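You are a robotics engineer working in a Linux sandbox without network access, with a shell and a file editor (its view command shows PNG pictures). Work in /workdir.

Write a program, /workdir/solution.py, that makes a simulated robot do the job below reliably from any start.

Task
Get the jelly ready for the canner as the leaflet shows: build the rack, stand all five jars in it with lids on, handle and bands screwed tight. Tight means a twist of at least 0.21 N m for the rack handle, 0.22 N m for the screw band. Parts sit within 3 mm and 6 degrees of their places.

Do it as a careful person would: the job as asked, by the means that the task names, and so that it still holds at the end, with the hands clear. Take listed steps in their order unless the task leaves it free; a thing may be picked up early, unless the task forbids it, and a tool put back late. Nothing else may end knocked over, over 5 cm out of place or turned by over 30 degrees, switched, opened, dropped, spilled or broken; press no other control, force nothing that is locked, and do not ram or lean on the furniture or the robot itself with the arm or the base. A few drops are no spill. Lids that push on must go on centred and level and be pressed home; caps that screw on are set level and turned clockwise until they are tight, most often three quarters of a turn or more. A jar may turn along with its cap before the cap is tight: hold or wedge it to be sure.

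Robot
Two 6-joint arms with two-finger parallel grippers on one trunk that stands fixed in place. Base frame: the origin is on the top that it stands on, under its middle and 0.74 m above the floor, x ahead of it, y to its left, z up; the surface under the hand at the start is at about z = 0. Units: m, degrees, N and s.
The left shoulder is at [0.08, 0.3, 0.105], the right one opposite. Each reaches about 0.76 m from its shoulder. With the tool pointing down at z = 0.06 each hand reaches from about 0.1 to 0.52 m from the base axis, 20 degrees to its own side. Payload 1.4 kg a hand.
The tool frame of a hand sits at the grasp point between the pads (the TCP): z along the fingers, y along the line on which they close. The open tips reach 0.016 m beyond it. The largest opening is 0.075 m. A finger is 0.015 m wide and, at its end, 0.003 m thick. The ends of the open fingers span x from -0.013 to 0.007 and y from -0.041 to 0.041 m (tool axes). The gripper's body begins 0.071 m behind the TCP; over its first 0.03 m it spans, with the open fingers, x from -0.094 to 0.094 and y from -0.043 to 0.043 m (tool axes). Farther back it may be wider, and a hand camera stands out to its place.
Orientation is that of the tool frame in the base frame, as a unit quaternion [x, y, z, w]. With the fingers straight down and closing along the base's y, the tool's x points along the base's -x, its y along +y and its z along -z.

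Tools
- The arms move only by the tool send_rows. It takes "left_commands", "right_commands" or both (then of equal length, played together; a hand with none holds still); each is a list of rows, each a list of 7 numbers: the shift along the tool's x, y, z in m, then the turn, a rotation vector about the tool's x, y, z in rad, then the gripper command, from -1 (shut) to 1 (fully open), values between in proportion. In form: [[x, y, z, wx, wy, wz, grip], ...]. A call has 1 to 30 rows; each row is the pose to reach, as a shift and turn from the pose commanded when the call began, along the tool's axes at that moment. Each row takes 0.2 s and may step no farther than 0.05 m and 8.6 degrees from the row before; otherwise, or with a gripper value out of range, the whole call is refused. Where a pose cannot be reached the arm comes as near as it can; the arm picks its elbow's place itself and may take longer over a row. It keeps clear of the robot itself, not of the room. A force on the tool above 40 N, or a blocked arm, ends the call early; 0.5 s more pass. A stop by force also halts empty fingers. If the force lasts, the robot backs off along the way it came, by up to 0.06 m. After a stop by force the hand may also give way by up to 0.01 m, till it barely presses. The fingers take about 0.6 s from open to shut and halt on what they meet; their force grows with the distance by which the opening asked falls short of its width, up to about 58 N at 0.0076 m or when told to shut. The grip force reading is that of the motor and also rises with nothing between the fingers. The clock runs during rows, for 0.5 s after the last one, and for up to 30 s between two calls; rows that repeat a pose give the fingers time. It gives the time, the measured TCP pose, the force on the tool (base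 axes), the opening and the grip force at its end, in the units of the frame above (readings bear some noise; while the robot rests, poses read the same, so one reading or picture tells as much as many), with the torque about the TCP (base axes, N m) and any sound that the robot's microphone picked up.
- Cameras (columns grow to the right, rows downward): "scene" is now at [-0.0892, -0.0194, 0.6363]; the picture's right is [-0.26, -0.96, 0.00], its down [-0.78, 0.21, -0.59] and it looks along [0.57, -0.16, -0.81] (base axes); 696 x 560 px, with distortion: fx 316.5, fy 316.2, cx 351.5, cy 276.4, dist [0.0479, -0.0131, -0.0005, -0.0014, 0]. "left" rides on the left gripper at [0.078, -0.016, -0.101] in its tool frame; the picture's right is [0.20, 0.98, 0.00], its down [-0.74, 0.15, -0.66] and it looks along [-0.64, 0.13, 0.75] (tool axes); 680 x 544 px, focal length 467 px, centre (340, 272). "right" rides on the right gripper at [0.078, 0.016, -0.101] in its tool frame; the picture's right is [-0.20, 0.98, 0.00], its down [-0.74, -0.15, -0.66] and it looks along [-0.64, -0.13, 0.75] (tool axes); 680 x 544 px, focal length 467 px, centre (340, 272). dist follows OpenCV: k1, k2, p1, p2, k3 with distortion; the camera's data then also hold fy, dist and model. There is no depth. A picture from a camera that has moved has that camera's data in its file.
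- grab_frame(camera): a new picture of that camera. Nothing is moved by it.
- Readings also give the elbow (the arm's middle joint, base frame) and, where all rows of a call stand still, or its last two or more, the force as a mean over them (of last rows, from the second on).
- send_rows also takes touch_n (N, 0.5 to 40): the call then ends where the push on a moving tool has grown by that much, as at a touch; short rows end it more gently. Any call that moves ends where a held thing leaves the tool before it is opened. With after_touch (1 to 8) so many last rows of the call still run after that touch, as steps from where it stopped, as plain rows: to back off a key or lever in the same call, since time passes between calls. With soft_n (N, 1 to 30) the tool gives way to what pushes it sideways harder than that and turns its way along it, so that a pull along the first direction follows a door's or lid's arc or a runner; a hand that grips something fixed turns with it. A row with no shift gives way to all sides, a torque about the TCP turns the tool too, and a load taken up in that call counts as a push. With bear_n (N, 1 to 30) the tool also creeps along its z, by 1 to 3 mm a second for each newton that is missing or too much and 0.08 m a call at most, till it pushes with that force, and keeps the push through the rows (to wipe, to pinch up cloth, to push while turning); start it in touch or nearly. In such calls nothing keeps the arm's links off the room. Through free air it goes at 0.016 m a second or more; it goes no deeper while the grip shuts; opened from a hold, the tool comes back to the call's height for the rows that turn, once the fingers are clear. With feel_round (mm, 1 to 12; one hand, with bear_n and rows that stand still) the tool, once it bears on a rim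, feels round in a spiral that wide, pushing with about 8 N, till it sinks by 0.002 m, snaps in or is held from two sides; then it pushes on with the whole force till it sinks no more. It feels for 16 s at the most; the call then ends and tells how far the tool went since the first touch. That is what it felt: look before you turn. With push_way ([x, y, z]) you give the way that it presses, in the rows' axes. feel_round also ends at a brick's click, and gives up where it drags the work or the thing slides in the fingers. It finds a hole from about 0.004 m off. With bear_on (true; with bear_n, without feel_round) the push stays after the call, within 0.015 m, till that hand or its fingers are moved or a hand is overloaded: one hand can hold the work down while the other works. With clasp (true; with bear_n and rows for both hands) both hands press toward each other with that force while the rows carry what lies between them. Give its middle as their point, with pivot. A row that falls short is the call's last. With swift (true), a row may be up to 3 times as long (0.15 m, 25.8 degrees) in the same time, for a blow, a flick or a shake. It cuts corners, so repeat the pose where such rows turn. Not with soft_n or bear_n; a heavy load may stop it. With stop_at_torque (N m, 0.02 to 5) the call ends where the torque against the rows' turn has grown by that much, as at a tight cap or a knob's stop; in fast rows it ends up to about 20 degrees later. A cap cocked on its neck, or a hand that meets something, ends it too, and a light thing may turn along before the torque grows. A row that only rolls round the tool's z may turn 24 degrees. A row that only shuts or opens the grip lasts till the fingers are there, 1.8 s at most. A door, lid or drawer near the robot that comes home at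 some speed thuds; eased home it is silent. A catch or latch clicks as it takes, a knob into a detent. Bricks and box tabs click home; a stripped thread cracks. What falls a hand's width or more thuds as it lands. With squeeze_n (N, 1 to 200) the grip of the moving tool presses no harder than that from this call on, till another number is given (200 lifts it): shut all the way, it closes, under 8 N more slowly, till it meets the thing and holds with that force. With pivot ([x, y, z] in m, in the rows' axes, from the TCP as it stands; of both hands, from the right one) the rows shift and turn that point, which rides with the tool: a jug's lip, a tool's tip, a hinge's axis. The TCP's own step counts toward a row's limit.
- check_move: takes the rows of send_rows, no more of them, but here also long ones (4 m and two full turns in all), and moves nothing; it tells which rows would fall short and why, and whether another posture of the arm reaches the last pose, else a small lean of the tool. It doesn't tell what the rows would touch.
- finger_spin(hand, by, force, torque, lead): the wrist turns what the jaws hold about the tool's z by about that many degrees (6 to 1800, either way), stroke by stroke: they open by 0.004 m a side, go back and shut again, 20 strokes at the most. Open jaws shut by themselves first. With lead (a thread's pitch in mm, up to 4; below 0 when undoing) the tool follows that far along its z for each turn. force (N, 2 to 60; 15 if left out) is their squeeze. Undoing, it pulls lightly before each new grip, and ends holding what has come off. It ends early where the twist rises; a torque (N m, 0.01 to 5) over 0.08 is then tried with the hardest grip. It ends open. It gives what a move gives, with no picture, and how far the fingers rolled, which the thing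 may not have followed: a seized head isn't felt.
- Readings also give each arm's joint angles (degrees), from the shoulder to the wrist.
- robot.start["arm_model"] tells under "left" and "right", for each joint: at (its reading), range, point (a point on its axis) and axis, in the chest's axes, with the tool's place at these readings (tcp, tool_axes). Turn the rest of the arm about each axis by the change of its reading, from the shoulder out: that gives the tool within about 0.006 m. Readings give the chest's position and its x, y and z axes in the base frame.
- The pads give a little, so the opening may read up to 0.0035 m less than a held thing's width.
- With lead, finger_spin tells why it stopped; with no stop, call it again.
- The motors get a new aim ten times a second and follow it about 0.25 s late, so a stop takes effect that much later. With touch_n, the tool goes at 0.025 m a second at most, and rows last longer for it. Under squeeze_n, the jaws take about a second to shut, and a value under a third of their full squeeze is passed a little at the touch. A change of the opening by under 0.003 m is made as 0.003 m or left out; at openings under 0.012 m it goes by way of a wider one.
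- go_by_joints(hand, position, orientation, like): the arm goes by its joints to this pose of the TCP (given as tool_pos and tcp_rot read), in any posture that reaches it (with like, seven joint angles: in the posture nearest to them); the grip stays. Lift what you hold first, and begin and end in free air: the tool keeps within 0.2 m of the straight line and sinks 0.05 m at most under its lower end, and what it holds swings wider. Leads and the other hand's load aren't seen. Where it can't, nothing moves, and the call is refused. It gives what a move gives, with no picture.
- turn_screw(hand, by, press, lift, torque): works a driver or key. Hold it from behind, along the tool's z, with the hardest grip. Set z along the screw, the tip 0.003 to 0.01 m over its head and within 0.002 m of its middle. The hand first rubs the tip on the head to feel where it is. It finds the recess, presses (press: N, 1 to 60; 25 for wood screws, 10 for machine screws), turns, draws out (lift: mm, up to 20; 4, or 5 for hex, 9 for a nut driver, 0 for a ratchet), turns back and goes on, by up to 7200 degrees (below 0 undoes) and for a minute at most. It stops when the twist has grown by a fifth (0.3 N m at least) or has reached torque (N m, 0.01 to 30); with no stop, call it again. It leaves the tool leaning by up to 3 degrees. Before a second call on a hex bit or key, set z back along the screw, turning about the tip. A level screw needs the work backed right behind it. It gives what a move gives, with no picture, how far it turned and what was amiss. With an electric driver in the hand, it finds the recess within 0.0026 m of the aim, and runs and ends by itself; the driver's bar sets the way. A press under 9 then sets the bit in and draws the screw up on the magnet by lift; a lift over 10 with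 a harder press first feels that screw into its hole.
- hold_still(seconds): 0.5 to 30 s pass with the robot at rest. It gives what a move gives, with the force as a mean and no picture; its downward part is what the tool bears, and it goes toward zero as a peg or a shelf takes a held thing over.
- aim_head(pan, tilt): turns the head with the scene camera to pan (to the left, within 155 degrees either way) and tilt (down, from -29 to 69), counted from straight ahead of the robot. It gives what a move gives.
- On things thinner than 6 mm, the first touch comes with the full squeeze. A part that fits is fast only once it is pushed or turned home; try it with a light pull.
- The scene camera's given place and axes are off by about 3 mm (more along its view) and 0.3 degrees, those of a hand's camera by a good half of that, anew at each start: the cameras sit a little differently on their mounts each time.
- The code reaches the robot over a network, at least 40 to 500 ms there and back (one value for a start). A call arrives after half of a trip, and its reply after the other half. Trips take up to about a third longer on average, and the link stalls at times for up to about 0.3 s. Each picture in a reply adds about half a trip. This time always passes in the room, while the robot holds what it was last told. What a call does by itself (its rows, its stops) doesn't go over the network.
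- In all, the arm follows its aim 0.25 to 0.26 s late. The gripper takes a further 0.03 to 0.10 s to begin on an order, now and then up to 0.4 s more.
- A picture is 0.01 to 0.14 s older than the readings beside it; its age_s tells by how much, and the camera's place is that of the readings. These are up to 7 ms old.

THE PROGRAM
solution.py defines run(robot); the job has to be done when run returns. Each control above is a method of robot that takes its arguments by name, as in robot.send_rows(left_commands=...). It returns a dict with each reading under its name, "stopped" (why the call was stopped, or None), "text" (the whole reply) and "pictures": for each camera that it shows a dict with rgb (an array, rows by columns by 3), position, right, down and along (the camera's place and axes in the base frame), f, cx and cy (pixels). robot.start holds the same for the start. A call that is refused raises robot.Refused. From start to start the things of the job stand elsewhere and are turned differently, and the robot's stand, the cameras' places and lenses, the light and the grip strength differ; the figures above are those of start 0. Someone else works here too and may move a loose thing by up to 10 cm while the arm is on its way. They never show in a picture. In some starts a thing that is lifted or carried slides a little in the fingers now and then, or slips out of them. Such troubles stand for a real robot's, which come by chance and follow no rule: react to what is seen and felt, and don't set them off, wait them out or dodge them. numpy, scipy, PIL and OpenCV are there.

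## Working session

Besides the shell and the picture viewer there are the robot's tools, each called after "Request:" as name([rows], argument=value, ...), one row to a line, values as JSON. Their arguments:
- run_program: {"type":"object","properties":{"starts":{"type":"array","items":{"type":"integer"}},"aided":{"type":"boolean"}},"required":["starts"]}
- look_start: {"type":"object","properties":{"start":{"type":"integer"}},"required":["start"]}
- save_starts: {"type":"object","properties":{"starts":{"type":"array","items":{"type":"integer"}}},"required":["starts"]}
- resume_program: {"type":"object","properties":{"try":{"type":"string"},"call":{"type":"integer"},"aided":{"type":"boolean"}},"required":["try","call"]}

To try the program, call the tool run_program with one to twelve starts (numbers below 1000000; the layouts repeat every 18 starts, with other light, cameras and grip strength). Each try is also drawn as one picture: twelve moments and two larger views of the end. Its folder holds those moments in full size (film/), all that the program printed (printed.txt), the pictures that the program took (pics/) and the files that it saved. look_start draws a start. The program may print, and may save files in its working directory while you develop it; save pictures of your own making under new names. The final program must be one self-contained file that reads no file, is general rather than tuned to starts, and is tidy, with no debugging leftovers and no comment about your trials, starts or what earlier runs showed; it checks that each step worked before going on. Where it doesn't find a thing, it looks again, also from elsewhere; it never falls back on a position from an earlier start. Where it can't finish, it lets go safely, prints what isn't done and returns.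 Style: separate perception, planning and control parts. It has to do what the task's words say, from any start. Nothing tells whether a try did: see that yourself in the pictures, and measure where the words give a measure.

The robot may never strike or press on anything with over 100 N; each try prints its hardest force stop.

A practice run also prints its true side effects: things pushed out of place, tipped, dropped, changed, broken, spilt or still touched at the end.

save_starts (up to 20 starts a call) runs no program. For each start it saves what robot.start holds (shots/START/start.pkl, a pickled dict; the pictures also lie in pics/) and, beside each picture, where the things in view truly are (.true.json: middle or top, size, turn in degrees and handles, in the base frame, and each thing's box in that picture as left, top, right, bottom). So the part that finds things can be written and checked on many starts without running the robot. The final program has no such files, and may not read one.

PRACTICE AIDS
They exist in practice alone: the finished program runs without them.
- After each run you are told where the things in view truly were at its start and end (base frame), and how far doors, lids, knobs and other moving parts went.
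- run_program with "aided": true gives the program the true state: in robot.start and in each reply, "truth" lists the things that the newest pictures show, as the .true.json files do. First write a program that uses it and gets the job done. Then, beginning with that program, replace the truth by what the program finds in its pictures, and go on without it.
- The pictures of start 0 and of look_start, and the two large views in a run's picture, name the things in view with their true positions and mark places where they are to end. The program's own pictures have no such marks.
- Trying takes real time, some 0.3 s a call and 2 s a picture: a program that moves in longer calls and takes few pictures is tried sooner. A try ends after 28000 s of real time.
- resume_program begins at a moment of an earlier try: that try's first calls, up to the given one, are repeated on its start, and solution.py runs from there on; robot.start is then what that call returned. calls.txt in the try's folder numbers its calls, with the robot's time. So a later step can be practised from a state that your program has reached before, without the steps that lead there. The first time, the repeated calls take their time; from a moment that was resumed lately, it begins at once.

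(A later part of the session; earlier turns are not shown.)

```bash
cd /workdir && cat dev/src/31_plan.py
```

```text
# ---------------------------------------------------------------------------
# Planning: grasps, and the hops by which a part gets to its place
# ---------------------------------------------------------------------------

CROWDING_COSTS = (0, 0.7, 2.5, 7)
HOP_COST = 3.0
APPROACH, HOVER, TURNING_PLAY = 0.06, 0.016, 0.01
BAND_TILT, TWIST, FIRST_TURN = np.radians([10, 33, 70])
END_FOR_END = pose(rot((0, np.pi, 0)), 0.026 * UP)    # the spacer is the same either way up


@dataclass
class Spot:
    """A pose for a part: its place in the rack if that has a number, else somewhere outside it."""

    frame: np.ndarray
    place: int = None
    cost: float = 0.0
    empty: bool = True    # the part is yet to be lowered onto it
    above: float = 0.0    # how far that pose lies over the one in which the part comes to rest


@dataclass
class Hop:
    """One arm takes a part, which lies at `frame`, and brings it to a spot."""

    part: Part
    frame: np.ndarray
    side: str
    grip: Grip
    lean: float
    tool: np.ndarray
    spot: Spot
    cost: float


def grasp(grip, lean, phase=0):
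    """The tool's pose in the frame of a part that it holds."""
    return backed(tool_pose(grip.height * UP, np.radians(phase), np.radians(lean)), grip.depth)


def turned(tool, frame, angle):
    """The tool's pose after the part at `frame` has been turned about its axis."""
    return frame @ pose(rot(UP * angle)) @ inverse(frame) @ tool


def tipped(tool, centre, angle):
    """The tool's pose when it leans farther by turning about a point."""
    return pose(rot(-angle * tool[:3, 1]), centre) @ shifted(tool, -centre)


def lifted(frame, tool):
    """The tool's pose after it has lifted a part from where it stood or lay."""
    return backed(tool, 0, 0.025) if abs(frame[2, 2]) > 0.7 else backed(tool, 0.02, 0.012)


def picking_poses(frame, tool):
    return [backed(tool, 0, 0.004), backed(tool, APPROACH), backed(tool, APPROACH / 2), lifted(frame, tool)]


def seating_poses(kind, frame, tool):
    poses = [backed(tool, 0, 0.002), backed(tool, 0, kind.entry - kind.seat + HOVER), backed(tool, 0.035)]
    if kind is HANDLE:
        poses += [backed(turned(tool, frame, -FIRST_TURN * part), 0, 0.005) for part in (0.35, 0.7, 1.05)]
    if kind is BAND:
        poses.append(backed(tipped(tool, frame[:3, 3], BAND_TILT), 0, 0.01))
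    return poses


def strain(q, tool):
    """How awkward a posture is."""
    spare = np.minimum(q - JOINT_LOW, JOINT_HIGH - q)
    return 0.25 * q[5] ** 2 + 0.6 * q[4] ** 2 + 3 * tool[2, 1] ** 2 + 5 * np.sum(np.maximum(0.25 - spare, 0))


def stance(model, kind, grip, spot, hold, room):
    """The cost and the tool pose of the best way round to hold a part so at a spot."""
    mover, options, best = Mover(model, grip.opening, looking=True), [], (np.inf, None)
    for k in range(kind.folds):
        tool = spot.frame @ pose(rot(UP * 2 * np.pi * k / kind.folds)) @ hold
        if abs(tool[2, 1]) < 0.52 and (q := model.joints(tool, 0.07)) is not None:
            if not spot.empty or shoulder_lever(model.side, q, spot.frame[:3, 3]) > 0.12:
                options.append((strain(q, tool), k, tool))
    for cost, _, tool in sorted(options):
        worst = 0
        for passed in picking_poses(spot.frame, tool) if spot.place is None else seating_poses(kind, spot.frame, tool):
            if worst >= len(CROWDING_COSTS) or cost + CROWDING_COSTS[worst] >= best[0]:
                break
            worst = max(worst, mover.crowding(passed, room, 0.04)[0])
        if worst < len(CROWDING_COSTS) and cost + CROWDING_COSTS[worst] < best[0]:
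            best = cost + CROWDING_COSTS[worst], tool
    return best


def parked(side):
    """A pose in which an arm hides nothing of the work from the head."""
    return forward(side, np.radians([112 * np.sign(BASES[side][1]), 10, -15, -15, 0, 0]))


def first_reached(model, tools):
    """Yields the first of these poses that the arm can take with ease, if there is one."""
    for tool in tools:
        if (q := model.joints(tool, 0.05)) is not None and leeway(model.side, q - model.offset) > 0.018:
            yield tool
            return


def lookouts(model):
    """Poses from which a hand's camera sees the table, first of all what the arm's base hides from the head."""
    base, outward = BASES[model.side], np.sign(BASES[model.side][1])
    for radius, height, turn, lean in ((0.125, 0.11, 0.55, -0.17), (0.22, 0.15, 0, -0.05), (0.3, 0.19, 0, 0.3)):
        for swing in np.radians([55, 5, -45]) * outward:
            tools = (tool_pose(base + (radius + more) * heading(swing) + height * UP, swing + turn * outward, lean + more)
                     for more in np.arange(0, 0.1, 0.01))
            yield from first_reached(model, tools)


def plate_lookouts(model, middle):
    """Unlike postures in which a hand's camera sees the plate."""
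    toward, far = bearing(middle - BASES[model.side]), distance(middle, BASES[model.side])
    for turn, back, height, lean in ((0, 0.14, 0.17, 10), (-55, 0.08, 0.16, 12), (-30, 0.04, 0.15, 25), (0, 0.18, 0.21, 25),
                                     (30, 0.04, 0.15, 25), (55, 0.08, 0.16, 12), (0, 0.08, 0.14, 5)):
        yaw = toward + np.radians(turn) * min(1, 0.3 / far) ** 1.5
        tools = (pose(rot(np.radians(lean + 40 * more) * heading(toward - np.pi / 2)) @ tool_pose(0, yaw)[:3, :3],
                      middle - (back + more) * heading(yaw) + height * UP) for more in np.arange(0, 0.3, 0.01))
        yield from first_reached(model, tools)


class Planner:
    def __init__(self, world, models, shunned):
        self.world, self.models, self.shunned = world, models, shunned

    def seat_room(self, kind, place):
        """The room without what belongs in this place."""
        return Room(self.world.columns(skip=place) if kind.count > 1 else self.world.columns(without=kind))

    def free_points(self, room, radius, count):
        """Level spots near the rack that have free space of this radius and more round them."""
        world, sides = self.world, [mat[1, 3] for mat in self.world.mats]
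        free = cv2.distanceTransform((room.tops[-1] < MAT_TOP + 1e-3).view(np.uint8), cv2.DIST_L2, 5) * Room.CELL
        points = np.array([(x, y, 0) for x in np.arange(0.13, world.leaflet[0, 3] - 0.05, 0.015)
                           for y in np.arange(min(sides) - 0.1, max(sides) + 0.1, 0.015)])
        from_rack = np.hypot(*(points - world.rack[:3, 3])[:, :2].T)
        spare = np.minimum(free[room.cells(points)], from_rack - PLATE_RADIUS) - radius
        chosen = []
        for k in np.argsort(from_rack - 2 * np.minimum(spare, 0.05)):
            if (len(chosen) < count and spare[k] > 0.02 and abs(world.inside_mat(points[k])) > min(radius, 0.045) + 0.012
                    and all(distance(points[k], other) > 0.065 for other in chosen)):
                chosen.append(points[k] + world.ground(points[k]) * UP)
        return chosen

    def rests(self, part, room):
        """Spots where a part may be set down on its way. A lid is best taken up again from a puck."""
        kind = part.kind
        if kind is LID:
            spots = [Spot(pose(place=puck * (1, 1, 0) + (PUCK_TOP + 0.002) * UP)) for puck in self.world.pucks
                     if all(distance(puck, other.middle) > 0.045 for other in self.world.loose if other is not part)]
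            return spots + [Spot(shifted(LID.falls[0], point), cost=6) for point in self.free_points(room, 0.022, 4)]
        spots = [Spot(pose(place=point), cost=2 * (kind is HANDLE))
                 for point in self.free_points(room, kind.hull[0][0], 14)]
        if kind in (SPACER, HANDLE) or kind.falls and kind in self.world.upset:
            half, radius = kind.hull[-1][2] / 2, max(map(first, kind.hull))
            spots += [Spot(shifted(rest, point), cost=1 + 4 * bool(kind.falls))
                      for point in self.free_points(room, max(half, radius) + 0.01, 5)
                      for rest in lying(half, radius, range(0, 360, 45))]
        return spots

    def nearest_rest(self, side, cargo, grip):
        """The best spot for setting down what a hand holds, from a little height if the hand is in the way, or None."""
        room, hold = Room(self.world.columns()), inverse(cargo.frame)
        for above in (0, 0.008, 0.02):
            spots = [replace(spot, frame=shifted(spot.frame, above * UP), above=above) for spot in self.rests(cargo, room)]
            costs = [stance(self.models[side], cargo.kind, grip, spot, hold, room)[0] + spot.cost for spot in spots]
            if min(costs, default=np.inf) < np.inf:
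                return spots[np.argmin(costs)]
        return None

    def holds(self, kind, spot, room):
        """For each arm and grasp, the cost and the tool pose of holding a part at this spot."""
        found, grips = {}, [grip for grip in kind.grips if not grip.rescue or kind in self.world.upset]
        for side, grip in itertools.product(SIDES, grips if spot.place is None else grips[:1]):
            if distance(spot.frame[:3, 3], BASES[side]) > 0.72:
                continue
            for lean, phase in itertools.product(grip.leans, range(0, 360 // kind.folds, 12)):
                hold = grasp(grip, lean, phase)
                if (kind.shape.contains(apply(hold, hand_points(side, grip.width + 0.003))).any()
                        or spot.place is not None and not kind.seat_leans[0] <= lean <= kind.seat_leans[1]):
                    continue
                cost, tool = stance(self.models[side], kind, grip, spot, hold, room)
                if tool is not None:
                    slant = np.arccos(min(-tool[2, 2], 1)) if spot.place is None else kind.fussy * np.radians(lean)
                    found[side, grip, lean, phase] = cost + spot.cost + slant ** 2 + self.shunned[kind, side, lean], tool
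        return found

    def next_hop(self, kind, places):
        """The first hop of the cheapest way to get one of the loose parts of a kind into one of these places."""
        parts = self.world.lying_about(kind)
        parts = [part for part in parts if self.world.in_rack(part.middle)] or parts
        rooms = {part: Room(self.world.columns(part)) for part in parts}
        picks = [(part, frame, self.holds(kind, Spot(frame, empty=False), rooms[part])) for part in parts
                 for frame in [part.frame] + [part.frame @ END_FOR_END] * (kind is SPACER)]
        picks, onward = [pick for pick in picks if pick[2]], {}
        for place in places:
            spot = Spot(self.world.rack @ self.world.seat(kind, place), place)
            self.merge(onward, spot, self.holds(kind, spot, self.seat_room(kind, place)), 0)
        best = self.cheapest(picks, onward)
        if not picks or best and best.cost < 2 * HOP_COST:
            return best
        part = min(picks, key=lambda pick: min(map(first, pick[2].values())))[0]
        rests = [(spot, self.holds(kind, spot, rooms[part])) for spot in self.rests(part, rooms[part])]
        for _ in range(3):
            before = dict(onward)
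            for spot, holds in rests:
                rest = min((cost + before[key][0] for key, (cost, _) in holds.items() if key in before), default=np.inf)
                self.merge(onward, spot, holds, rest + HOP_COST)
        by_rests = self.cheapest([pick for pick in picks if pick[0] is part], onward)
        return min(filter(None, (best, by_rests)), key=lambda hop: hop.cost, default=None)

    @staticmethod
    def merge(onward, spot, holds, rest):
        """Notes this spot as the one to go to with each grasp for which it is the cheapest so far."""
        for key, (cost, _) in holds.items():
            if cost + rest < onward.get(key, (np.inf,))[0]:
                onward[key] = cost + rest, spot

    @staticmethod
    def cheapest(picks, onward):
        hops = [Hop(part, frame, *key[:3], tool, onward[key][1], cost + onward[key][0])
                for part, frame, holds in picks for key, (cost, tool) in holds.items() if key in onward]
        return min(hops, key=lambda hop: hop.cost, default=None)

    def turning(self, kind, place, frame):
        """The arm, lean, tool pose and angle for the longest clockwise strokes on a part in the rack, or None."""
        room, grip, options, step = self.seat_room(kind, place), kind.grips[0], [], np.pi / 18
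        for side, lean in itertools.product(SIDES, LEANS):
            mover, looker = (Mover(self.models[side], grip.width + TURNING_PLAY, None, looking) for looking in (0, 1))
            tools = [turned(frame @ grasp(grip, lean), frame, -k * step) for k in range(36)]
            crowding = np.array([mover.crowding(tool, room, 0.07)[0] for tool in tools])
            for start, tool in enumerate(tools):
                at_start = max(looker.crowding(backed(tool, back), room, 0.07)[0] for back in (0.01, 0.025))
                for count in range(3, 19 if kind is HANDLE else 10):
                    if (worst := max(at_start, np.roll(crowding, -start)[:count + 1].max())) >= len(CROWDING_COSTS):
                        break
                    middle = tools[(start + count // 2) % 36]
                    cost = (25 / count + CROWDING_COSTS[int(worst)] + 2 * np.radians(lean) ** 2
                            + strain(mover.model.joints(middle), middle) + 3 * self.shunned[kind, place, side, lean])
                    options.append((cost, side, lean, tool, count * step))
        return min(options, key=first)[1:] if options else None

    def lifts(self, place):
        """The arms, leans and tool poses that can take a sealed jar out of its ring, the best first."""
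        spot = Spot(self.world.rack @ self.world.placed[SEALED_JAR, place], place)
        holds = self.holds(SEALED_JAR, spot, self.seat_room(SEALED_JAR, place))
        return [(side, lean, tool) for (side, _, lean, _), (_, tool) in sorted(holds.items(), key=lambda h: h[1][0])]

    def meeting(self, side, held, room):
        """Where one hand can twist a jar's band while the other holds its glass.

        Returns the first one's pose and the other's in the jar's frame, or None."""
        other, width = opposite(side), SEALED_JAR.grips[0].width + TURNING_PLAY
        twister, bare = Mover(self.models[side], width, Part(SEALED_JAR, held)), Mover(self.models[side], width)
        holder, best = Mover(self.models[other], FULL_OPENING), (0.012, None)
        for z, tilt, x, y in itertools.product((0.08, 0.11, 0.14), (35, 50), (0.2, 0.16, 0.24, 0.28),
                                               (0.06, 0.12, 0, -0.06)):
            foot = np.array([x, np.sign(BASES[side][1]) * y, z])
            toward = bearing(foot - BASES[other])
            jar = pose(rot(np.radians(tilt) * heading(toward + np.pi / 2)), foot)
            for lean in (85, 70):
                hold = jar @ grasp(GLASS_GRIP, lean + tilt, np.degrees(toward))
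                crowding, q = holder.crowding(hold, room, 0.15)
                if crowding or holder.crowding(backed(hold, APPROACH), room, 0.1)[0]:
                    continue
                body = cKDTree(holder.body(hold, q))
                for spin in np.radians(range(0, 360, 20)):
                    tools = [turned(jar @ inverse(held), jar, spin - angle) for angle in (0, TWIST / 2, TWIST)]
                    states = [twister.crowding(tool, room, 0.1) for tool in tools]
                    if not any(crowding for crowding, _ in states):
                        arms = np.vstack([bare.body(tool, q) for tool, (_, q) in zip(tools, states)])
                        between = min(body.query(arms, distance_upper_bound=0.04)[0].min(), 0.04)
                        best = max(best, (between, (tools[0], inverse(tools[0] @ held) @ hold)), key=first)
            if best[0] > 0.026:
                break
        return best[1]
```

```bash
cd /workdir && cat dev/src/26_close.py dev/src/27_fallen.py
```

```text
# ---------------------------------------------------------------------------
# Perception: close looks with a hand's camera
# ---------------------------------------------------------------------------

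GOOD_FIT = 0.42
RACK_ON_PLATE = pose(rot(UP * 0.1 * np.pi), -PLATE_TOP * UP)    # the leaflet has a ring between two spokes of holes
STANDING = np.array([0.003, 0.003, 0.002, 0.012, 0.012, 0.02])
TUMBLED = np.array([0.005, 0.005, 0.004, 0.12, 0.12, 0.12])
LID_SPREAD = np.array([0.002, 0.002, 0.001, 0.03, 0.03, 0.001])


def levelled(frame, height=None):
    """The frame stood upright, at its own height or the one given."""
    up = frame[:3, 2] * np.sign(frame[2, 2])
    place = frame[:3, 3] if height is None else frame[:3, 3] * (1, 1, 0) + height * UP
    return pose(rot(np.cross(up, UP)) @ frame[:3, :3], place)


def swung(frame):
    """The frame, and the same turned by up to a tenth of a turn either way."""
    return [frame @ pose(rot(UP * angle)) for angle in sorted(np.linspace(-0.6, 0.6, 13), key=abs)]


def hide_part(view, part, spare=0.0):
    """Masks a part, but for the openings in it."""
    out = ring(20)[0]
    if part.kind is BAND and not spare:
        for ways in zip(out, np.roll(out, 1, 0)):
            view.hide(apply(part.frame, [way * radius + z * UP for way in ways for radius, z in BAND_SECTION]), 2)
        return
    for radius, low, high in part.kind.hull if part.kind is not DIVIDER else part.kind.hull[1:]:
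        view.hide(apply(part.frame, np.vstack([out * (radius + spare) + z * UP for z in (low, high + spare)])))


def hide_nearer(view, parts, point):
    for part in parts:
        if distance(part.middle, view.eye) < distance(point, view.eye) - 0.02:
            hide_part(view, part, 0.001)


def attitudes(view, world, part):
    """A part in every way that it may stand or lie, on the same line of sight. From afar these look alike."""
    kind, axis = part.kind, part.frame[:3, 2]
    if kind in (DIVIDER, HANDLE):
        return [part.frame]
    poses = []
    for rest in world.rests(kind):
        way = rest[:3, 2] * (-1 if kind is SPACER and rest[:3, 2] @ axis < 0 else 1)
        turn = Rotation.align_vectors([way], [axis])[0].as_matrix() @ part.frame[:3, :3]
        middle = view.on_level(view.project(part.middle), Part(kind, rest).middle[2] + world.ground(part.middle))
        poses.append(pose(turn, middle - kind.hull[-1][2] / 2 * way))
    return poses


def handle_poses(view, world, handle):
    """A lying handle swung a little about its knob, with either end on whatever may be under it."""
    seen, axis = apply(handle.frame, KNOB * UP), handle.frame[:3, 2]
    for swing, below_knob in itertools.product((0, -0.1, 0.1, -0.22, 0.22), world.grounds(seen)):
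        knob = view.on_level(view.project(seen), below_knob + 0.0165)
        foot = knob * (1, 1, 0) - KNOB * heading(bearing(axis) + swing)
        for below_foot in world.grounds(foot):
            way = unit(knob - foot - (below_foot + 0.009) * UP)
            yield pose(rot(np.cross(axis, way)) @ handle.frame[:3, :3], knob - KNOB * way)


def resting_poses(view, world, part):
    """How a part that is about there may rest. A jar or a band may stand aslant over a mat's edge."""
    radius, point = part.kind.hull[0][0], part.frame[:3, 3]
    if part.kind is HANDLE and abs(part.frame[2, 2]) < 0.2:
        return [part.frame, *handle_poses(view, world, part)]
    if part.kind is DIVIDER:
        return swung(part.frame)
    if part.frame[2, 2] < 0.7 or part.kind not in (JAR, BAND) or abs(world.inside_mat(point)) > radius + 0.012:
        return [part.frame]
    inward = unit([world.inside_mat(point + 0.001 * axis) - world.inside_mat(point) for axis in np.eye(3)])
    turn = levelled(part.frame)[:3, :3]
    return [part.frame] + [pose(rot(slope * np.cross(inward, UP)) @ turn, point * (1, 1, 0) + height * UP)
                           for slope, height in ((0, 0), (0, MAT_TOP), (0.17, 0.004), (0.28, 0.0065))]


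def leaning(part):
    """A part tipped a little in every direction, as when it has come to rest on something."""
    return [pose(rot(0.22 * way), part.middle + 0.003 * UP) @ shifted(part.frame, -part.middle) for way in ring(6)[0]]


def locate(view, world, part, search):
    """The pose of a part that lies within `search` of where it is thought to, or None."""
    hide_nearer(view, [other for other in world.loose + world.racked() if other is not part], part.middle)
    kind, spread = part.kind, (search / 2, search / 2, 0.003, 0.04, 0.04, 0.15)
    frame, fit = fit_outline(view, kind.shape, resting_poses(view, world, part), spread, search)
    if kind is HANDLE:
        again = fit_outline(view, kind.shape, resting_poses(view, world, Part(HANDLE, frame)), spread, search / 2)
        frame, fit = max((frame, fit), again, key=second)
    if kind is SPACER or kind is LID and kind in world.upset:
        other, other_fit = fit_outline(view, kind.shape, attitudes(view, world, part), spread, search)
        frame, fit = (other, other_fit) if other_fit > fit + 0.03 else (frame, fit)
    if fit < GOOD_FIT + 0.1:
        other, other_fit = fit_outline(view, kind.shape, leaning(part), (0.01, 0.01, 0.006, 0.1, 0.1, 0.15), search)
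        frame, fit = (other, other_fit) if other_fit > GOOD_FIT + 0.1 else (frame, fit)
    note('locate', kind.name, fit=fit, at=frame, moved=gap(part.frame, frame), truth=(kind, frame))  #dev
    if kind is LID and fit < GOOD_FIT and world.place_under(part) is not None:
        frame, fit = part.frame, GOOD_FIT
    by_paint = part.sure and kind.paint and fit > 0.25 and kind.paint.share([view], frame) > 0.5
    if fit < GOOD_FIT and not by_paint or kind is LID and shows_jelly(view, frame[:3, 3]):
        return None
    return levelled(frame) if abs(frame[2, 2]) > 0.998 else frame


def locate_in_hand(view, tool, cargo, grip):
    """The cargo's pose in tool axes, or None. Between flat pads it can slide and swivel."""
    pads = apply(cargo.frame, grip.height * UP)
    for angles, search, enough in (((0, -0.08, 0.08), 0.005, 0.6), ((-0.18, 0.18, -0.3, 0.3, 0), 0.012, GOOD_FIT)):
        guesses = [tool @ pose(rot((0, angle, 0)), pads) @ shifted(cargo.frame, -pads) for angle in angles]
        if cargo.kind is DIVIDER:
            guesses += swung(tool @ cargo.frame)
        frame, fit = fit_outline(view, cargo.kind.shape, guesses, (0.6 * search, 0.001, 0.6 * search, 0.03, 0.08, 0.03),
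                                 search, tool[:3, :3])
        note('in hand', cargo.kind.name, fit=fit, moved=gap(cargo.frame, inverse(tool) @ frame))  #dev
        if fit > enough * (0.75 if cargo.kind is DIVIDER else 1):
            return inverse(tool) @ frame
    return None


def locate_rack(view, world, wide=False):
    """The rack's pose by the holes in its plate, else by the outlines of its parts, or None."""
    if sighting := sight_plate(view, world.rack[:3, 3]):
        rack = view.frame @ sighting[0] @ RACK_ON_PLATE
        rack = rack @ fifths(rack, world.rack)
        note('plate', n=sighting[1], moved=gap(world.rack, rack))  #dev
    else:
        parts = [(part.kind.shape, inverse(world.rack) @ part.frame) for part in world.racked()]
        guesses = swung(world.rack) if wide else [world.rack]
        rack, fit = fit_outline(view, Group([(PLATE, pose())] + parts), guesses, STANDING, 0.015 if wide else 0.008)
        note('rack', fit=fit, moved=gap(world.rack, rack))  #dev
        if fit < (1 if wide else 0.7) * GOOD_FIT:
            return None
    world.rack = levelled(rack, 0)
    return rack


def locate_racked(view, world, shape, frame, place):
    """The pose of something that stands about there in a place of the rack, or None."""
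    hide_nearer(view, world.racked(place), frame[:3, 3])
    found, fit = fit_outline(view, shape, swung(frame) if shape is DIVIDER.shape else [frame], STANDING, 0.007)
    if shape is LID.shape:
        found, fit = fit_outline(view, shape, [found, frame], (0.004, 0.004, 0.002, 0.08, 0.08, 0.001), 0.015)
    note('racked', fit=fit, moved=gap(frame, found))  #dev
    return found if fit > GOOD_FIT else None


def locate_seat(view, world, kind, place):
    """The pose that a part is to take in the rack, as this picture shows it, or None."""
    if kind not in (LID, BAND):
        rack = locate_rack(view, world)
        return None if rack is None else rack @ world.seat(kind, place)
    shape = JAR.shape if kind is LID else LIDDED_JAR
    if (jar := locate_racked(view, world, shape, world.rack @ world.placed[JAR, place], place)) is None:
        return None
    world.placed[JAR, place] = levelled(inverse(world.rack) @ jar, JAR.seat)
    seat = jar @ pose(place=(LID.seat - JAR.seat) * UP)
    if kind is BAND:
        lid, fit = fit_outline(view, LID.shape, [seat], LID_SPREAD, 0.007)
        note('lid', fit=fit, moved=gap(seat, lid), truth=(LID, lid), truth2=(JAR, jar))  #dev
        seat = shifted(lid if fit > GOOD_FIT else seat, (BAND.seat - LID.seat) * UP)
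    return seat


def measure_seated(view, world, kind, place):
    """How far a part in the rack is off its place, as a shift and a turn, or None. Notes how it stands."""
    if kind not in (LID, BAND):
        locate_rack(view, world)
    if (found := locate_racked(view, world, kind.shape, world.rack @ world.placed[kind, place], place)) is None:
        return None
    found = inverse(world.rack) @ found
    if kind is DIVIDER:
        found = found @ fifths(found, np.eye(4))
    world.placed[kind, place] = found if kind is LID else levelled(found, kind.seat)
    return gap(world.seat(kind, place), found)


def sits_well(kind, off):
    """Judges what `measure_seated` gives. What was felt to slide home sits well even if it doesn't show."""
    if off is None:
        return kind in (SPACER, JAR, SEALED_JAR)
    askew = np.hypot(off[3], off[4]) > 0.05 or kind is DIVIDER and abs(off[5]) > 0.06
    return kind is HANDLE or np.hypot(off[0], off[1]) < 0.006 and off[2] < (0.0065 if kind is BAND else 0.005) and not askew


def shows_jelly(view, middle):
    """Whether a jar's mouth is open, by the colour round its middle."""
    red, green, _ = np.median(sample(view.rgb.astype(np.float32), view.project(middle + 0.008 * ring(12)[0])), 0)
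    return red > 1.8 * green


def shows_amiss(view, world, kind, place):
    """Whether this picture shows that a part in the rack doesn't sit well."""
    if (off := measure_seated(view, world, kind, place)) is None:
        return kind is LID
    note('beneath', off=off)  #dev
    return not sits_well(kind, off)


def hangs_on(view, world, band, place):
    """Whether the jar of a place has come along with its band, which has been raised to this pose."""
    standing = world.rack @ world.placed[JAR, place]
    hanging = pose(standing[:3, :3], band[:3, 3] - (BAND_ON_JAR + 0.002) * UP)
    hide_nearer(view, world.racked(place), standing[:3, 3])
    fits = [fit_outline(view, LIDDED_JAR, [frame], (0.0015, 0.0015, 0.001, 0.012, 0.012, 0.02), 0.004)[1]
            for frame in (standing, hanging)]
    lid_left = fit_outline(view, LID.shape, [levelled(world.rack @ world.placed[LID, place])], LID_SPREAD, 0.005)[1]
    note('hangs', fits=np.array(fits), lid=lid_left, truth=(JAR, standing))  #dev
    return lid_left < 0.35 and fits[1] > fits[0] - 0.08


def locate_carried(view, carrier, frame):
    """The pose of the sealed jar that another hand holds about there, or None."""
    for finger in finger_slices(carrier.width):
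        view.hide(apply(carrier.tool, finger[:3].reshape(-1, 3)), 6)
    found, fit = fit_outline(view, SEALED_JAR.shape, [frame], (0.004, 0.004, 0.004, 0.02, 0.02, 0.02), 0.012)
    note('carried', fit=fit, moved=gap(frame, found))  #dev
    return found if fit > GOOD_FIT else None


# ---------------------------------------------------------------------------
# Perception: a part that may lie anyhow, from several sides
# ---------------------------------------------------------------------------

def colour_spots(views, paint, middle):
    """The points near a middle round which the views agree best in showing a paint's colours."""
    cell, across = 0.004, np.arange(-0.15, 0.15, 0.004)
    grid = np.stack(np.meshgrid(across + middle[0], across + middle[1], np.arange(0.002, 0.125, cell)), -1)
    votes = 0
    for view in views:
        pixels = view.project(grid.reshape(len(grid), -1, 3))
        votes += view.shows(pixels) * (sample(sum(map(view.shares.get, paint.patches)), pixels) - 0.55)
    density = gaussian_filter(np.maximum(votes.reshape(grid.shape[:3]) - 0.45, 0), 0.012 / cell, mode='constant')
    peaks = (density == maximum_filter(density, 11)) & (density > max(0.01, 0.25 * density.max()))
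    return grid[peaks][np.argsort(-density[peaks])[:3]]


def by_colour(views, paint, spot):
    """Where, near a spot, the middle of a paint has to be for it to cover most of its colours in the views."""
    turns, middles = Rotation.random(600, CHANCE), spot + CHANCE.normal(0, 0.012, (600, 3))
    for scatter in np.geomspace(1, 0.08, 10):
        matrices = turns.as_matrix()
        filled, matched = sum(paint.cover(view, matrices, middles - matrices @ paint.middle) for view in views)
        ranks = np.argsort(0.45 * filled - matched)[np.arange(600) % int(15 + 90 * scatter)]
        turns = Rotation.from_rotvec(CHANCE.normal(0, 0.45 * scatter, (600, 3))) * turns[ranks]
        middles = middles[ranks] + CHANCE.normal(0, 0.008 * scatter, (600, 3))
    return middles.mean(0)


def all_attitudes(kind, spot):
    """Poses of a part in which its paint's middle is at a spot, and in which it doesn't reach far into the table."""
    arm = np.linalg.norm(hull_points(kind, pose(place=-kind.paint.middle)), axis=1).max()
    heights = np.linspace(1, -1, int(12 * (arm / 0.009) ** 2))
    turns = [rot(UP * 2.4 * k) @ rot((0, np.arccos(height), 0)) for k, height in enumerate(heights)]
    frames = [pose(turn, spot - turn @ kind.paint.middle) for turn in turns]
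    return [frame for frame in frames if hull_points(kind, frame)[:, 2].min() > -0.012]


def by_edges(views, kind, frames):
    """The pose, near one of these, that the views bear out best."""
    def merit(frame):
        sunk = max(-0.004 - hull_points(kind, frame)[:, 2].min(), 0)
        return support(views, kind.shape, frame, reaches[-1] / 2) + 0.3 * kind.paint.share(views, frame) - 10 * sunk

    for keep, reaches in ((20, (9, 6)), (8, (6, 5, 4)), (3, (5, 4, 3)), (1, (4, 3, 3))):
        frames = [settle_outline(views, kind.shape, frame, frame, TUMBLED, reaches) for frame in frames]
        frames = sorted(frames, key=merit, reverse=True)[:keep]
        middle = pose(place=kind.shape.middle)
        frames += [frame @ middle @ nudge(CHANCE.normal(0, 0.6 * TUMBLED)) @ inverse(middle)
                   for frame in frames for _ in range(50 // keep)]
    return frames[0]


def overlaps(part, other):
    """Whether two parts would have to be inside each other."""
    inner = apply(part.frame, np.linspace(0.2, 0.8, 7)[:, None] * part.kind.hull[-1][2] * UP)
    inner = apply(inverse(other.frame), inner)
    return any(np.any((np.hypot(*inner.T[:2]) < radius) & (inner[:, 2] > low) & (inner[:, 2] < high))
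               for radius, low, high in other.kind.hull)


def find_fallen(views, world, kind, middle):
    """A part that lies near a middle in any attitude and is none of the known ones, or None."""
    known = [part for part in world.loose + world.racked() if part.kind.paint and not part.doubtful]
    alike, masked = [part for part in known if part.kind.paint.hues & kind.paint.hues], [view.copy() for view in views]
    for view, other in itertools.product(masked, alike):
        hide_part(view, other, 0.002)
    for spot in colour_spots(masked, kind.paint, middle):
        spot, clear = by_colour(masked, kind.paint, spot), [view.copy() for view in views]
        for view in clear:
            hide_nearer(view, known, spot)
        clear = sorted(clear, key=lambda view: len(trace(view, kind.shape, pose(place=spot - kind.paint.middle))[0]))[-5:]
        if frames := all_attitudes(kind, spot):
            part = Part(kind, by_edges(clear, kind, frames), sure=True)
            fit, share = support(clear, kind.shape, part.frame, 2), kind.paint.share(clear, part.frame)
            note('fallen', kind.name, spot=1e3 * spot, at=part.frame, fit=fit, share=share, over=any(overlaps(part, other) for other in alike), truth=(kind, part.frame))  #dev
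            if fit > 0.45 and share > 0.35 and not any(overlaps(part, other) for other in alike):
                return part
    return None
```

```bash
cd /workdir && cat dev/src/40_arm.py
```

```text
# ---------------------------------------------------------------------------
# Control: one arm
# ---------------------------------------------------------------------------

FRICTION = np.radians([0.3, 0.75, 0.5, 0.45, 0.52, 0.48])    # how far a moving joint trails its aim
FLEX = np.radians([0, 0.03, 0.02, 0.45, 0.4, 0])              # bend beyond the motor, per N m
BACKLASH = np.radians([0.18, 0.06, 0.04, 0.03, 0.1, 0.04])
STAND_TILT = np.array([0, -0.016, 0])
STIFFNESS = np.array([80, 80, 80, 40, 10, 10.0])             # N m a radian
MOST_LAG = 0.22    # a joint that ends farther from its aim has been held back


def eased(rows):
    """Shares of a way, one for each row, that slow down toward its end."""
    return np.sin(np.linspace(0, 0.45 * np.pi, int(1.4 * rows) + 3)[1:]) / np.sin(0.45 * np.pi)


class ArmModel:
    """What lies between an arm's readings and where its hand and camera truly are."""

    # The unknowns: offsets of the joints, the camera's seat, the links' flex, and the shift and tilt of the whole arm.
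    SPREAD = np.r_[np.repeat([0.01, 0.04, 0.0004, 0.003], 3), 0.6, 1.5, 0.3, 0.6, np.full(3, 0.003), 0.005, 0.005]

    def __init__(self, side, mount, home, values=None):
        """At the joint readings `home`, those of the start, the tool is about where it is read to be."""
        self.side, self.home = side, home
        self.values = np.zeros(len(self.SPREAD)) if values is None else values
        self.offset = self.values[:6]
        self.mount = mount @ nudge(self.values[6:12])
        self.flex = FLEX * (1 + np.r_[0, self.values[12:16], 0])
        tilt = pose(rot(np.r_[self.values[19:21], 0] + STAND_TILT))
        astray = forward(side, self.true_joints(home, 0), tilt) - forward(side, home)
        self.stand = shifted(tilt, self.values[16:19] - astray[:3, 3])

    def links(self, q):
        return link_frames(self.side, q, self.stand)

    def tool(self, q):
        return forward(self.side, q, self.stand)

    def true_joints(self, read, ways, torques=None):
        torques = gravity_torques(read) if torques is None else torques
        return read + self.offset + self.flex * torques - BACKLASH * ways

    def read_joints(self, true, ways=0):
        read = true - self.offset
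        return read - self.flex * gravity_torques(read) + BACKLASH * ways

    def joints(self, tool, margin=0.02):
        """Joints for a true tool pose if the arm can get there, else None."""
        q = solve_joints(self.side, inverse(self.stand) @ tool)
        if q is None:
            return None
        read = q - self.offset
        return q if np.all((read > JOINT_LOW + margin) & (read < JOINT_HIGH - margin)) else None


class Setback(Exception):
    """A step has not gone as planned."""


class Link:
    """The line to the robot. It passes each reply on to both arms."""

    def __init__(self, robot):
        self.robot, self.arms = robot, []

    def call(self, name, **arguments):
        """Uses one of the robot's controls and returns the reply."""
        try:
            reply = getattr(self.robot, name)(**arguments)
        except self.robot.Refused as refusal:
            raise Setback(f'refused: {refusal}') from refusal
        for arm in self.arms:
            arm.take_reading(reply)
        return reply

    def picture(self, camera):
        return self.robot.grab_frame(camera=camera)['pictures'][camera]


class Arm:
    """Moves one arm in true coordinates, leading each soft joint by what it trails."""

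    def __init__(self, link, side):
        self.link, self.side = link, side
        self.opening, self.load = FULL_OPENING, 0.0
        self.wood = None    # how the table's colour looks to its camera
        self.ways, self.bias, self.friction = np.zeros(6), np.zeros(6), FRICTION.copy()
        self.take_reading(link.robot.start)
        self.aim = self.read.copy()
        self.model = ArmModel(side, camera_mount(side), self.read)
        link.arms.append(self)

    def take_reading(self, reply):
        side = self.side
        angles = np.array(reply[side + '_joint angles'], float)[[0, 1, 3, 4, 5, 6]] - (0, 0, 90, 90, 90, 0)
        q = np.radians(angles) * ((-1, 1, 1, 1, -1, -1) if side == 'left' else 1)
        told = pose(Rotation.from_quat(reply[side + '_tcp_rot']).as_matrix(), reply[side + '_tool_pos'])
        weights = np.array([10, 10, 10, 1, 1, 1.0])
        system = np.vstack([jacobian(side, q) * weights[:, None], np.eye(6)])
        self.read = q + np.linalg.lstsq(system, np.r_[gap(forward(side, q), told) * weights, np.zeros(6)],
                                        rcond=None)[0]
        self.width = reply[side + '_gripper_width']
        self.force = np.array(reply[side + '_wrist_force'])
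        self.torque = np.array(reply[side + '_torque'])

    @property
    def q(self):
        return self.model.true_joints(self.read, self.ways)

    @property
    def tool(self):
        return self.model.tool(self.q)

    def send(self, aims, **options):
        """Plays a list of joint aims."""
        tools, grip = [forward(self.side, self.aim)], float(np.clip(2 * self.opening / FULL_OPENING - 1, -1, 1))
        for aim in aims:
            start, end = tools[-1], forward(self.side, np.clip(aim, JOINT_LOW, JOINT_HIGH))
            step = gap(start, end)
            parts = int(max(np.linalg.norm(step[:3]) / 0.049, np.linalg.norm(step[3:]) / 0.147)) + 1
            tools += [blend(start, end, (k + 1) / parts) for k in range(parts)]
        for k in range(0, len(tools) - 1, 30):
            steps = [inverse(tools[k]) @ tool for tool in tools[k + 1:k + 31]]
            rows = [[*step[:3, 3].tolist(), *rotvec(step[:3, :3]).tolist(), grip] for step in steps]
            reply = self.link.call('send_rows', **{self.side + '_commands': rows}, **options)
            if stopped := reply.get('stopped'):
                note('stopped', stopped, force=self.force, torque=self.torque, at=self.tool)  #dev
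                for arm in self.link.arms:
                    arm.reset_aim()
                raise Setback(f'the {self.side} arm was stopped: {stopped}')
        self.aim = np.clip(aims[-1], JOINT_LOW, JOINT_HIGH)
        astray = np.abs(self.aim - self.read).max()
        if astray > 0.1: note('LAG', by=np.degrees(self.aim - self.read))  #dev
        if astray > MOST_LAG or 'hand out of reach' in reply['text']:
            self.reset_aim()
        if astray > MOST_LAG:
            raise Setback(f'the {self.side} arm has fallen short of its aim')

    def reset_aim(self):
        """Commands the present pose, or one near it, since a stopped call leaves the commanded one unknown."""
        present = np.clip(self.read + self.bias, JOINT_LOW, JOINT_HIGH)
        for share in (0, 0.03, 0.08, 0):
            self.aim = present + share * (self.model.home - present)
            tool = forward(self.side, self.aim)
            with suppress(Setback):
                self.link.call('go_by_joints', hand=self.side, position=tool[:3, 3].tolist(),
                               orientation=Rotation.from_matrix(tool[:3, :3]).as_quat().tolist())
                return

    def follow(self, path, push=None):
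        """Runs through true joint positions, one a row, pressing with the force `push`."""
        last, ways, aims = self.q, self.ways.copy(), []
        moved = np.zeros(6)
        for q in path:
            moving = np.abs(q - last) > 0.002
            moved = np.where(moving & (np.sign(q - last) != ways), 0, moved) + np.abs(q - last) * moving
            ways = np.where(moving, np.sign(q - last), ways)
            last = np.where(moving, q, last)
            aims.append(self.model.read_joints(q, ways) + self.sag(q, push) + self.friction * ways * (moved > 0))
        self.send(aims)
        self.ways = ways
        if push is None:
            surplus = (self.aim - self.read - self.sag(last) - self.friction * ways) * (moved > 0.03)
            self.bias += 0.25 * np.clip(surplus, -0.006, 0.006)
            self.friction += 0.1 * np.clip(surplus, -0.006, 0.006) * ways

    def sag(self, q, push=None):
        """How far the aim has to lie beyond q to bear the load and to press."""
        force = self.load * UP + (0 if push is None else push)
        return self.bias + jacobian(self.side, q)[:3].T @ force / STIFFNESS

    def pass_through(self, tools, push=None):
        """Runs through true tool poses, one a row."""
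        path = [self.model.joints(tool, -0.03) for tool in tools]
        if any(q is None for q in path):
            raise Setback(f"a pose is out of the {self.side} arm's reach")
        self.follow(path, push)

    def move(self, tool, step=0.02):
        """Goes straight to a true tool pose, easing into it."""
        start = self.tool
        way = gap(start, tool)
        rows = max(np.linalg.norm(way[:3]) / step, np.linalg.norm(way[3:]) / 0.14)
        self.pass_through([blend(start, tool, part) for part in eased(rows)])

    def drive(self, start, end, rows):
        """Runs straight from one joint position to another in about so many rows, easing into it."""
        self.follow(start + np.outer(eased(rows), end - start))

    def turn(self, frame, angle, start=None, push=None):
        """Turns the tool about the axis of a frame, from where it is or from the pose given."""
        start = self.tool if start is None else start
        angles = np.linspace(0, angle, int(abs(angle) / 0.13) + 2)[1:]
        self.pass_through([turned(start, frame, part) for part in angles], push)

    def press(self, force):
        """Presses down with this force where it is; with none, it takes the strain off what it touches."""
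        self.follow([self.q] * 2, push=-force * UP)

    def open(self, width):
        self.opening = width
        self.send([self.aim])

    def shut(self, squeeze):
        self.opening = 0.0
        self.send([self.aim], squeeze_n=squeeze)

    def landing(self, q, point, height):
        """These joints with the shoulder alone turned till a point of the tool is at that height."""
        q = q.copy()
        for _ in range(3):
            at = apply(self.model.tool(q), point)
            q[1] += (at[2] - height) / max(shoulder_lever(self.side, q, at), 0.08)
        return q

    def trim(self, point, goal, slack):
        """Makes small moves of the wrist till the shoulder alone would lower a point of the tool onto the goal.

        Friction lets a joint stop anywhere near its aim, but always in the same place if it comes from one side."""
        lead = np.zeros(6)
        for attempt in range(9):
            q = self.landing(self.q, point, goal[2])
            landed, tolerance = apply(self.model.tool(q), point), slack + 0.00005 * attempt
            miss = (goal - landed)[:2]
            if np.linalg.norm(miss) < tolerance:
                break
            axes, points = joint_lines(self.model.links(q))
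            levers = np.cross(axes, landed - points)[:, :2]
            for joints in ([5], [3, 5], [4, 5], [3, 4]):
                change = np.linalg.lstsq(levers[joints].T, miss, rcond=None)[0]
                if np.linalg.norm(levers[joints].T @ change - miss) < 0.7 * tolerance and np.abs(change).max() < 0.035:
                    break
            wanted, end = self.read[joints] + change, self.read + self.sag(self.q)
            end[joints] += change + 0.8 * self.friction[joints] + lead[joints]
            back = end.copy()
            back[joints] -= np.radians(2.2)
            self.send([back, back, (back + end) / 2, end])
            self.ways[joints] = 1
            lead[joints] += (wanted - self.read[joints]) / (attempt + 1.5)
        note('trim', n=attempt, miss=miss * 1e3)  #dev

    def lower(self, point, height, **options):
        """Slowly lowers a point of the tool toward a height, by the shoulder alone. Returns how low it has got.

        The joints are so soft that a centimetre too far presses with a few newtons only."""
        q = self.q
        end = self.read + self.sag(q) + self.landing(q, point, height) - q + self.friction * (0, 1, 0, 0, 0, 0)
        rows = int(abs(apply(self.tool, point)[2] - height) / 0.002) + 2
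        self.send(np.linspace(self.aim, end, rows)[1:], **options)
        self.ways[1] = 1
        return apply(self.tool, point)[2]

    def twist_about(self, frame):
        """The torque on the hand about a frame's axis."""
        return (self.torque + np.cross(self.tool[:3, 3] - frame[:3, 3], self.force)) @ frame[:3, 2]

    def look(self):
        view = View(self.link.picture(self.side), self.tool @ self.model.mount)
        hide_hand(view, self.tool, self.width)
        if self.wood is not None:
            view.wood = self.wood
        return view
```

```bash
cd /workdir && ls; ls runs 2>/dev/null | tail -15; cat dev/n.sh; cat tmp/v2.py; cat dev/lib.py
```

```text
__pycache__
dev
pics
runs
shots
solution.py
start0
tmp
046_start137
046_start138
046_start139
047_start129
047_start130
047_start132
047_start134
047_start135
047_start136
047_start140
047_start141
047_start142
047_start143
047_start144
047_start145
#!/bin/bash
# n.sh run [from to] : notes without routine lines
awk -v a=${2:-0} -v b=${3:-99999} '$1>=a && $1<=b' /workdir/runs/$1*/notes.txt | grep -v -E " (go|survey) " | sed -e 's/  */ /g' | cut -c1-${W:-190}
exec(open('/workdir/dev/lib.py').read())
ims=[]
for a in sys.argv[2:]:
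    r,n=a.split(':'); log,P=load(f'{sys.argv[1]}_start{r}'); im=cv2.resize(picture(P[int(n)])['rgb'],(476,381),interpolation=cv2.INTER_AREA); cv2.putText(im,a,(5,20),0,.7,(255,255,0),2); ims.append(im)
grid(ims,3 if len(ims)!=4 else 2,'o')
import sys, glob, os, pickle, cv2, numpy as np
np.set_printoptions(precision=3,suppress=True,linewidth=190)
exec(''.join(open(f).read() for f in sorted(glob.glob('/workdir/dev/src/*.py'))))
def load(run):
    run=sorted(glob.glob(f'/workdir/runs/{run}*'))[0]
    log=pickle.load(open(run+'/log.pkl','rb'))
    fs=sorted([f for f in glob.glob(f'{run}/pics/*.png') if not os.path.basename(f).startswith('000_')],key=lambda f:int(os.path.basename(f).split('_')[0]))
    pics=[e for e in log if 'pic' in e]
    fs=fs[len(fs)-len(pics):]
    for e,f in zip(pics,fs):
        e['cam']=list(e['pic'])[0]; e['p']=e['pic'][e['cam']]; e['file']=f
    return log,[None]+pics
def picture(e): return dict(e['p'],rgb=cv2.imread(e['file'])[:,:,::-1].copy())
def view_of(e):
    v=View(picture(e),e['state'][e['cam']]['cam'] if e['cam']!='scene' and 'state' in e else None)
    return v
def grid(ims,cols,out):
    ims=list(ims)
    while len(ims)%cols: ims.append(np.zeros_like(ims[0]))
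    cv2.imwrite(f'/workdir/tmp/{out}.png',np.vstack([np.hstack(ims[i:i+cols]) for i in range(0,len(ims),cols)])[:,:,::-1])
def show(v,items,Z=3,S=110,c=None,asp=.7):
    P=[trace(v,sh,F)[1] for sh,F in items]; c=np.vstack(P).mean(0).round() if c is None else np.array(c)
    im=cv2.warpAffine(v.rgb,np.array([[Z,0,-Z*(c[0]-S)+(Z-1)/2],[0,Z,-Z*(c[1]-S*asp)+(Z-1)/2]],float),(int(2*S*Z),int(2*asp*S*Z)),flags=cv2.INTER_CUBIC)
    for px,col in zip(P,((0,0,255),(0,255,0),(255,0,255),(0,255,255))*9):
        for p in px: cv2.circle(im,tuple(((p-(c-(S,S*asp)))*Z+(Z-1)/2).round().astype(int)),2 if Z>2 else 1,col,-1)
    return im
def hview(e):
    v=view_of(e); st=e['state'][e['cam']]; hide_hand(v,st['tool'],st['width']); return v,st['tool']
def world_of(e):
    w=World(); d=e['world']; K={k.name:k for k in KINDS+(SEALED_JAR,)}
    w.mats,w.leaflet,w.rack,w.cloth,w.pucks=d['mats'],d['leaflet'],d['rack'],d['cloth'],d['pucks']
    w.loose=[Part(K[n],F,s) for n,F,s in d['loose']]; w.ghosts=[Part(K[n],F,s) for n,F,s in d['ghosts']]
    w.placed={(K[n],p):F for (n,p),F in d['placed'].items()}; w.tight={(K[n],p) for n,p in d['tight']}; w.sealed=d.get('sealed',set()); w.upset={K[n] for n in d.get('upset',())}
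    return w
def note(*a,**k): pass
def loose_of(w,kind,near=None):
    ps=[p for p in w.loose if p.kind is kind]
    return ps[0] if near is None else min(ps,key=lambda p:distance(p.middle,near))
def tru(e,name): return [(t['centre'],t['yaw'],t['tilt']) for t in e['truth'] if name in t['name']]
def model_of(e,side):
    st=e['state'][side]; vals=np.r_[st['values'],np.zeros(21)][:21]; vals[6:12]=0
    m=ArmModel(side,inverse(st['tool'])@st['cam'],np.radians([0,25,-14.5,-10.3,0,0]),vals)
    m.stand=st['tool']@inverse(forward(side,st['q']))
    return m
```

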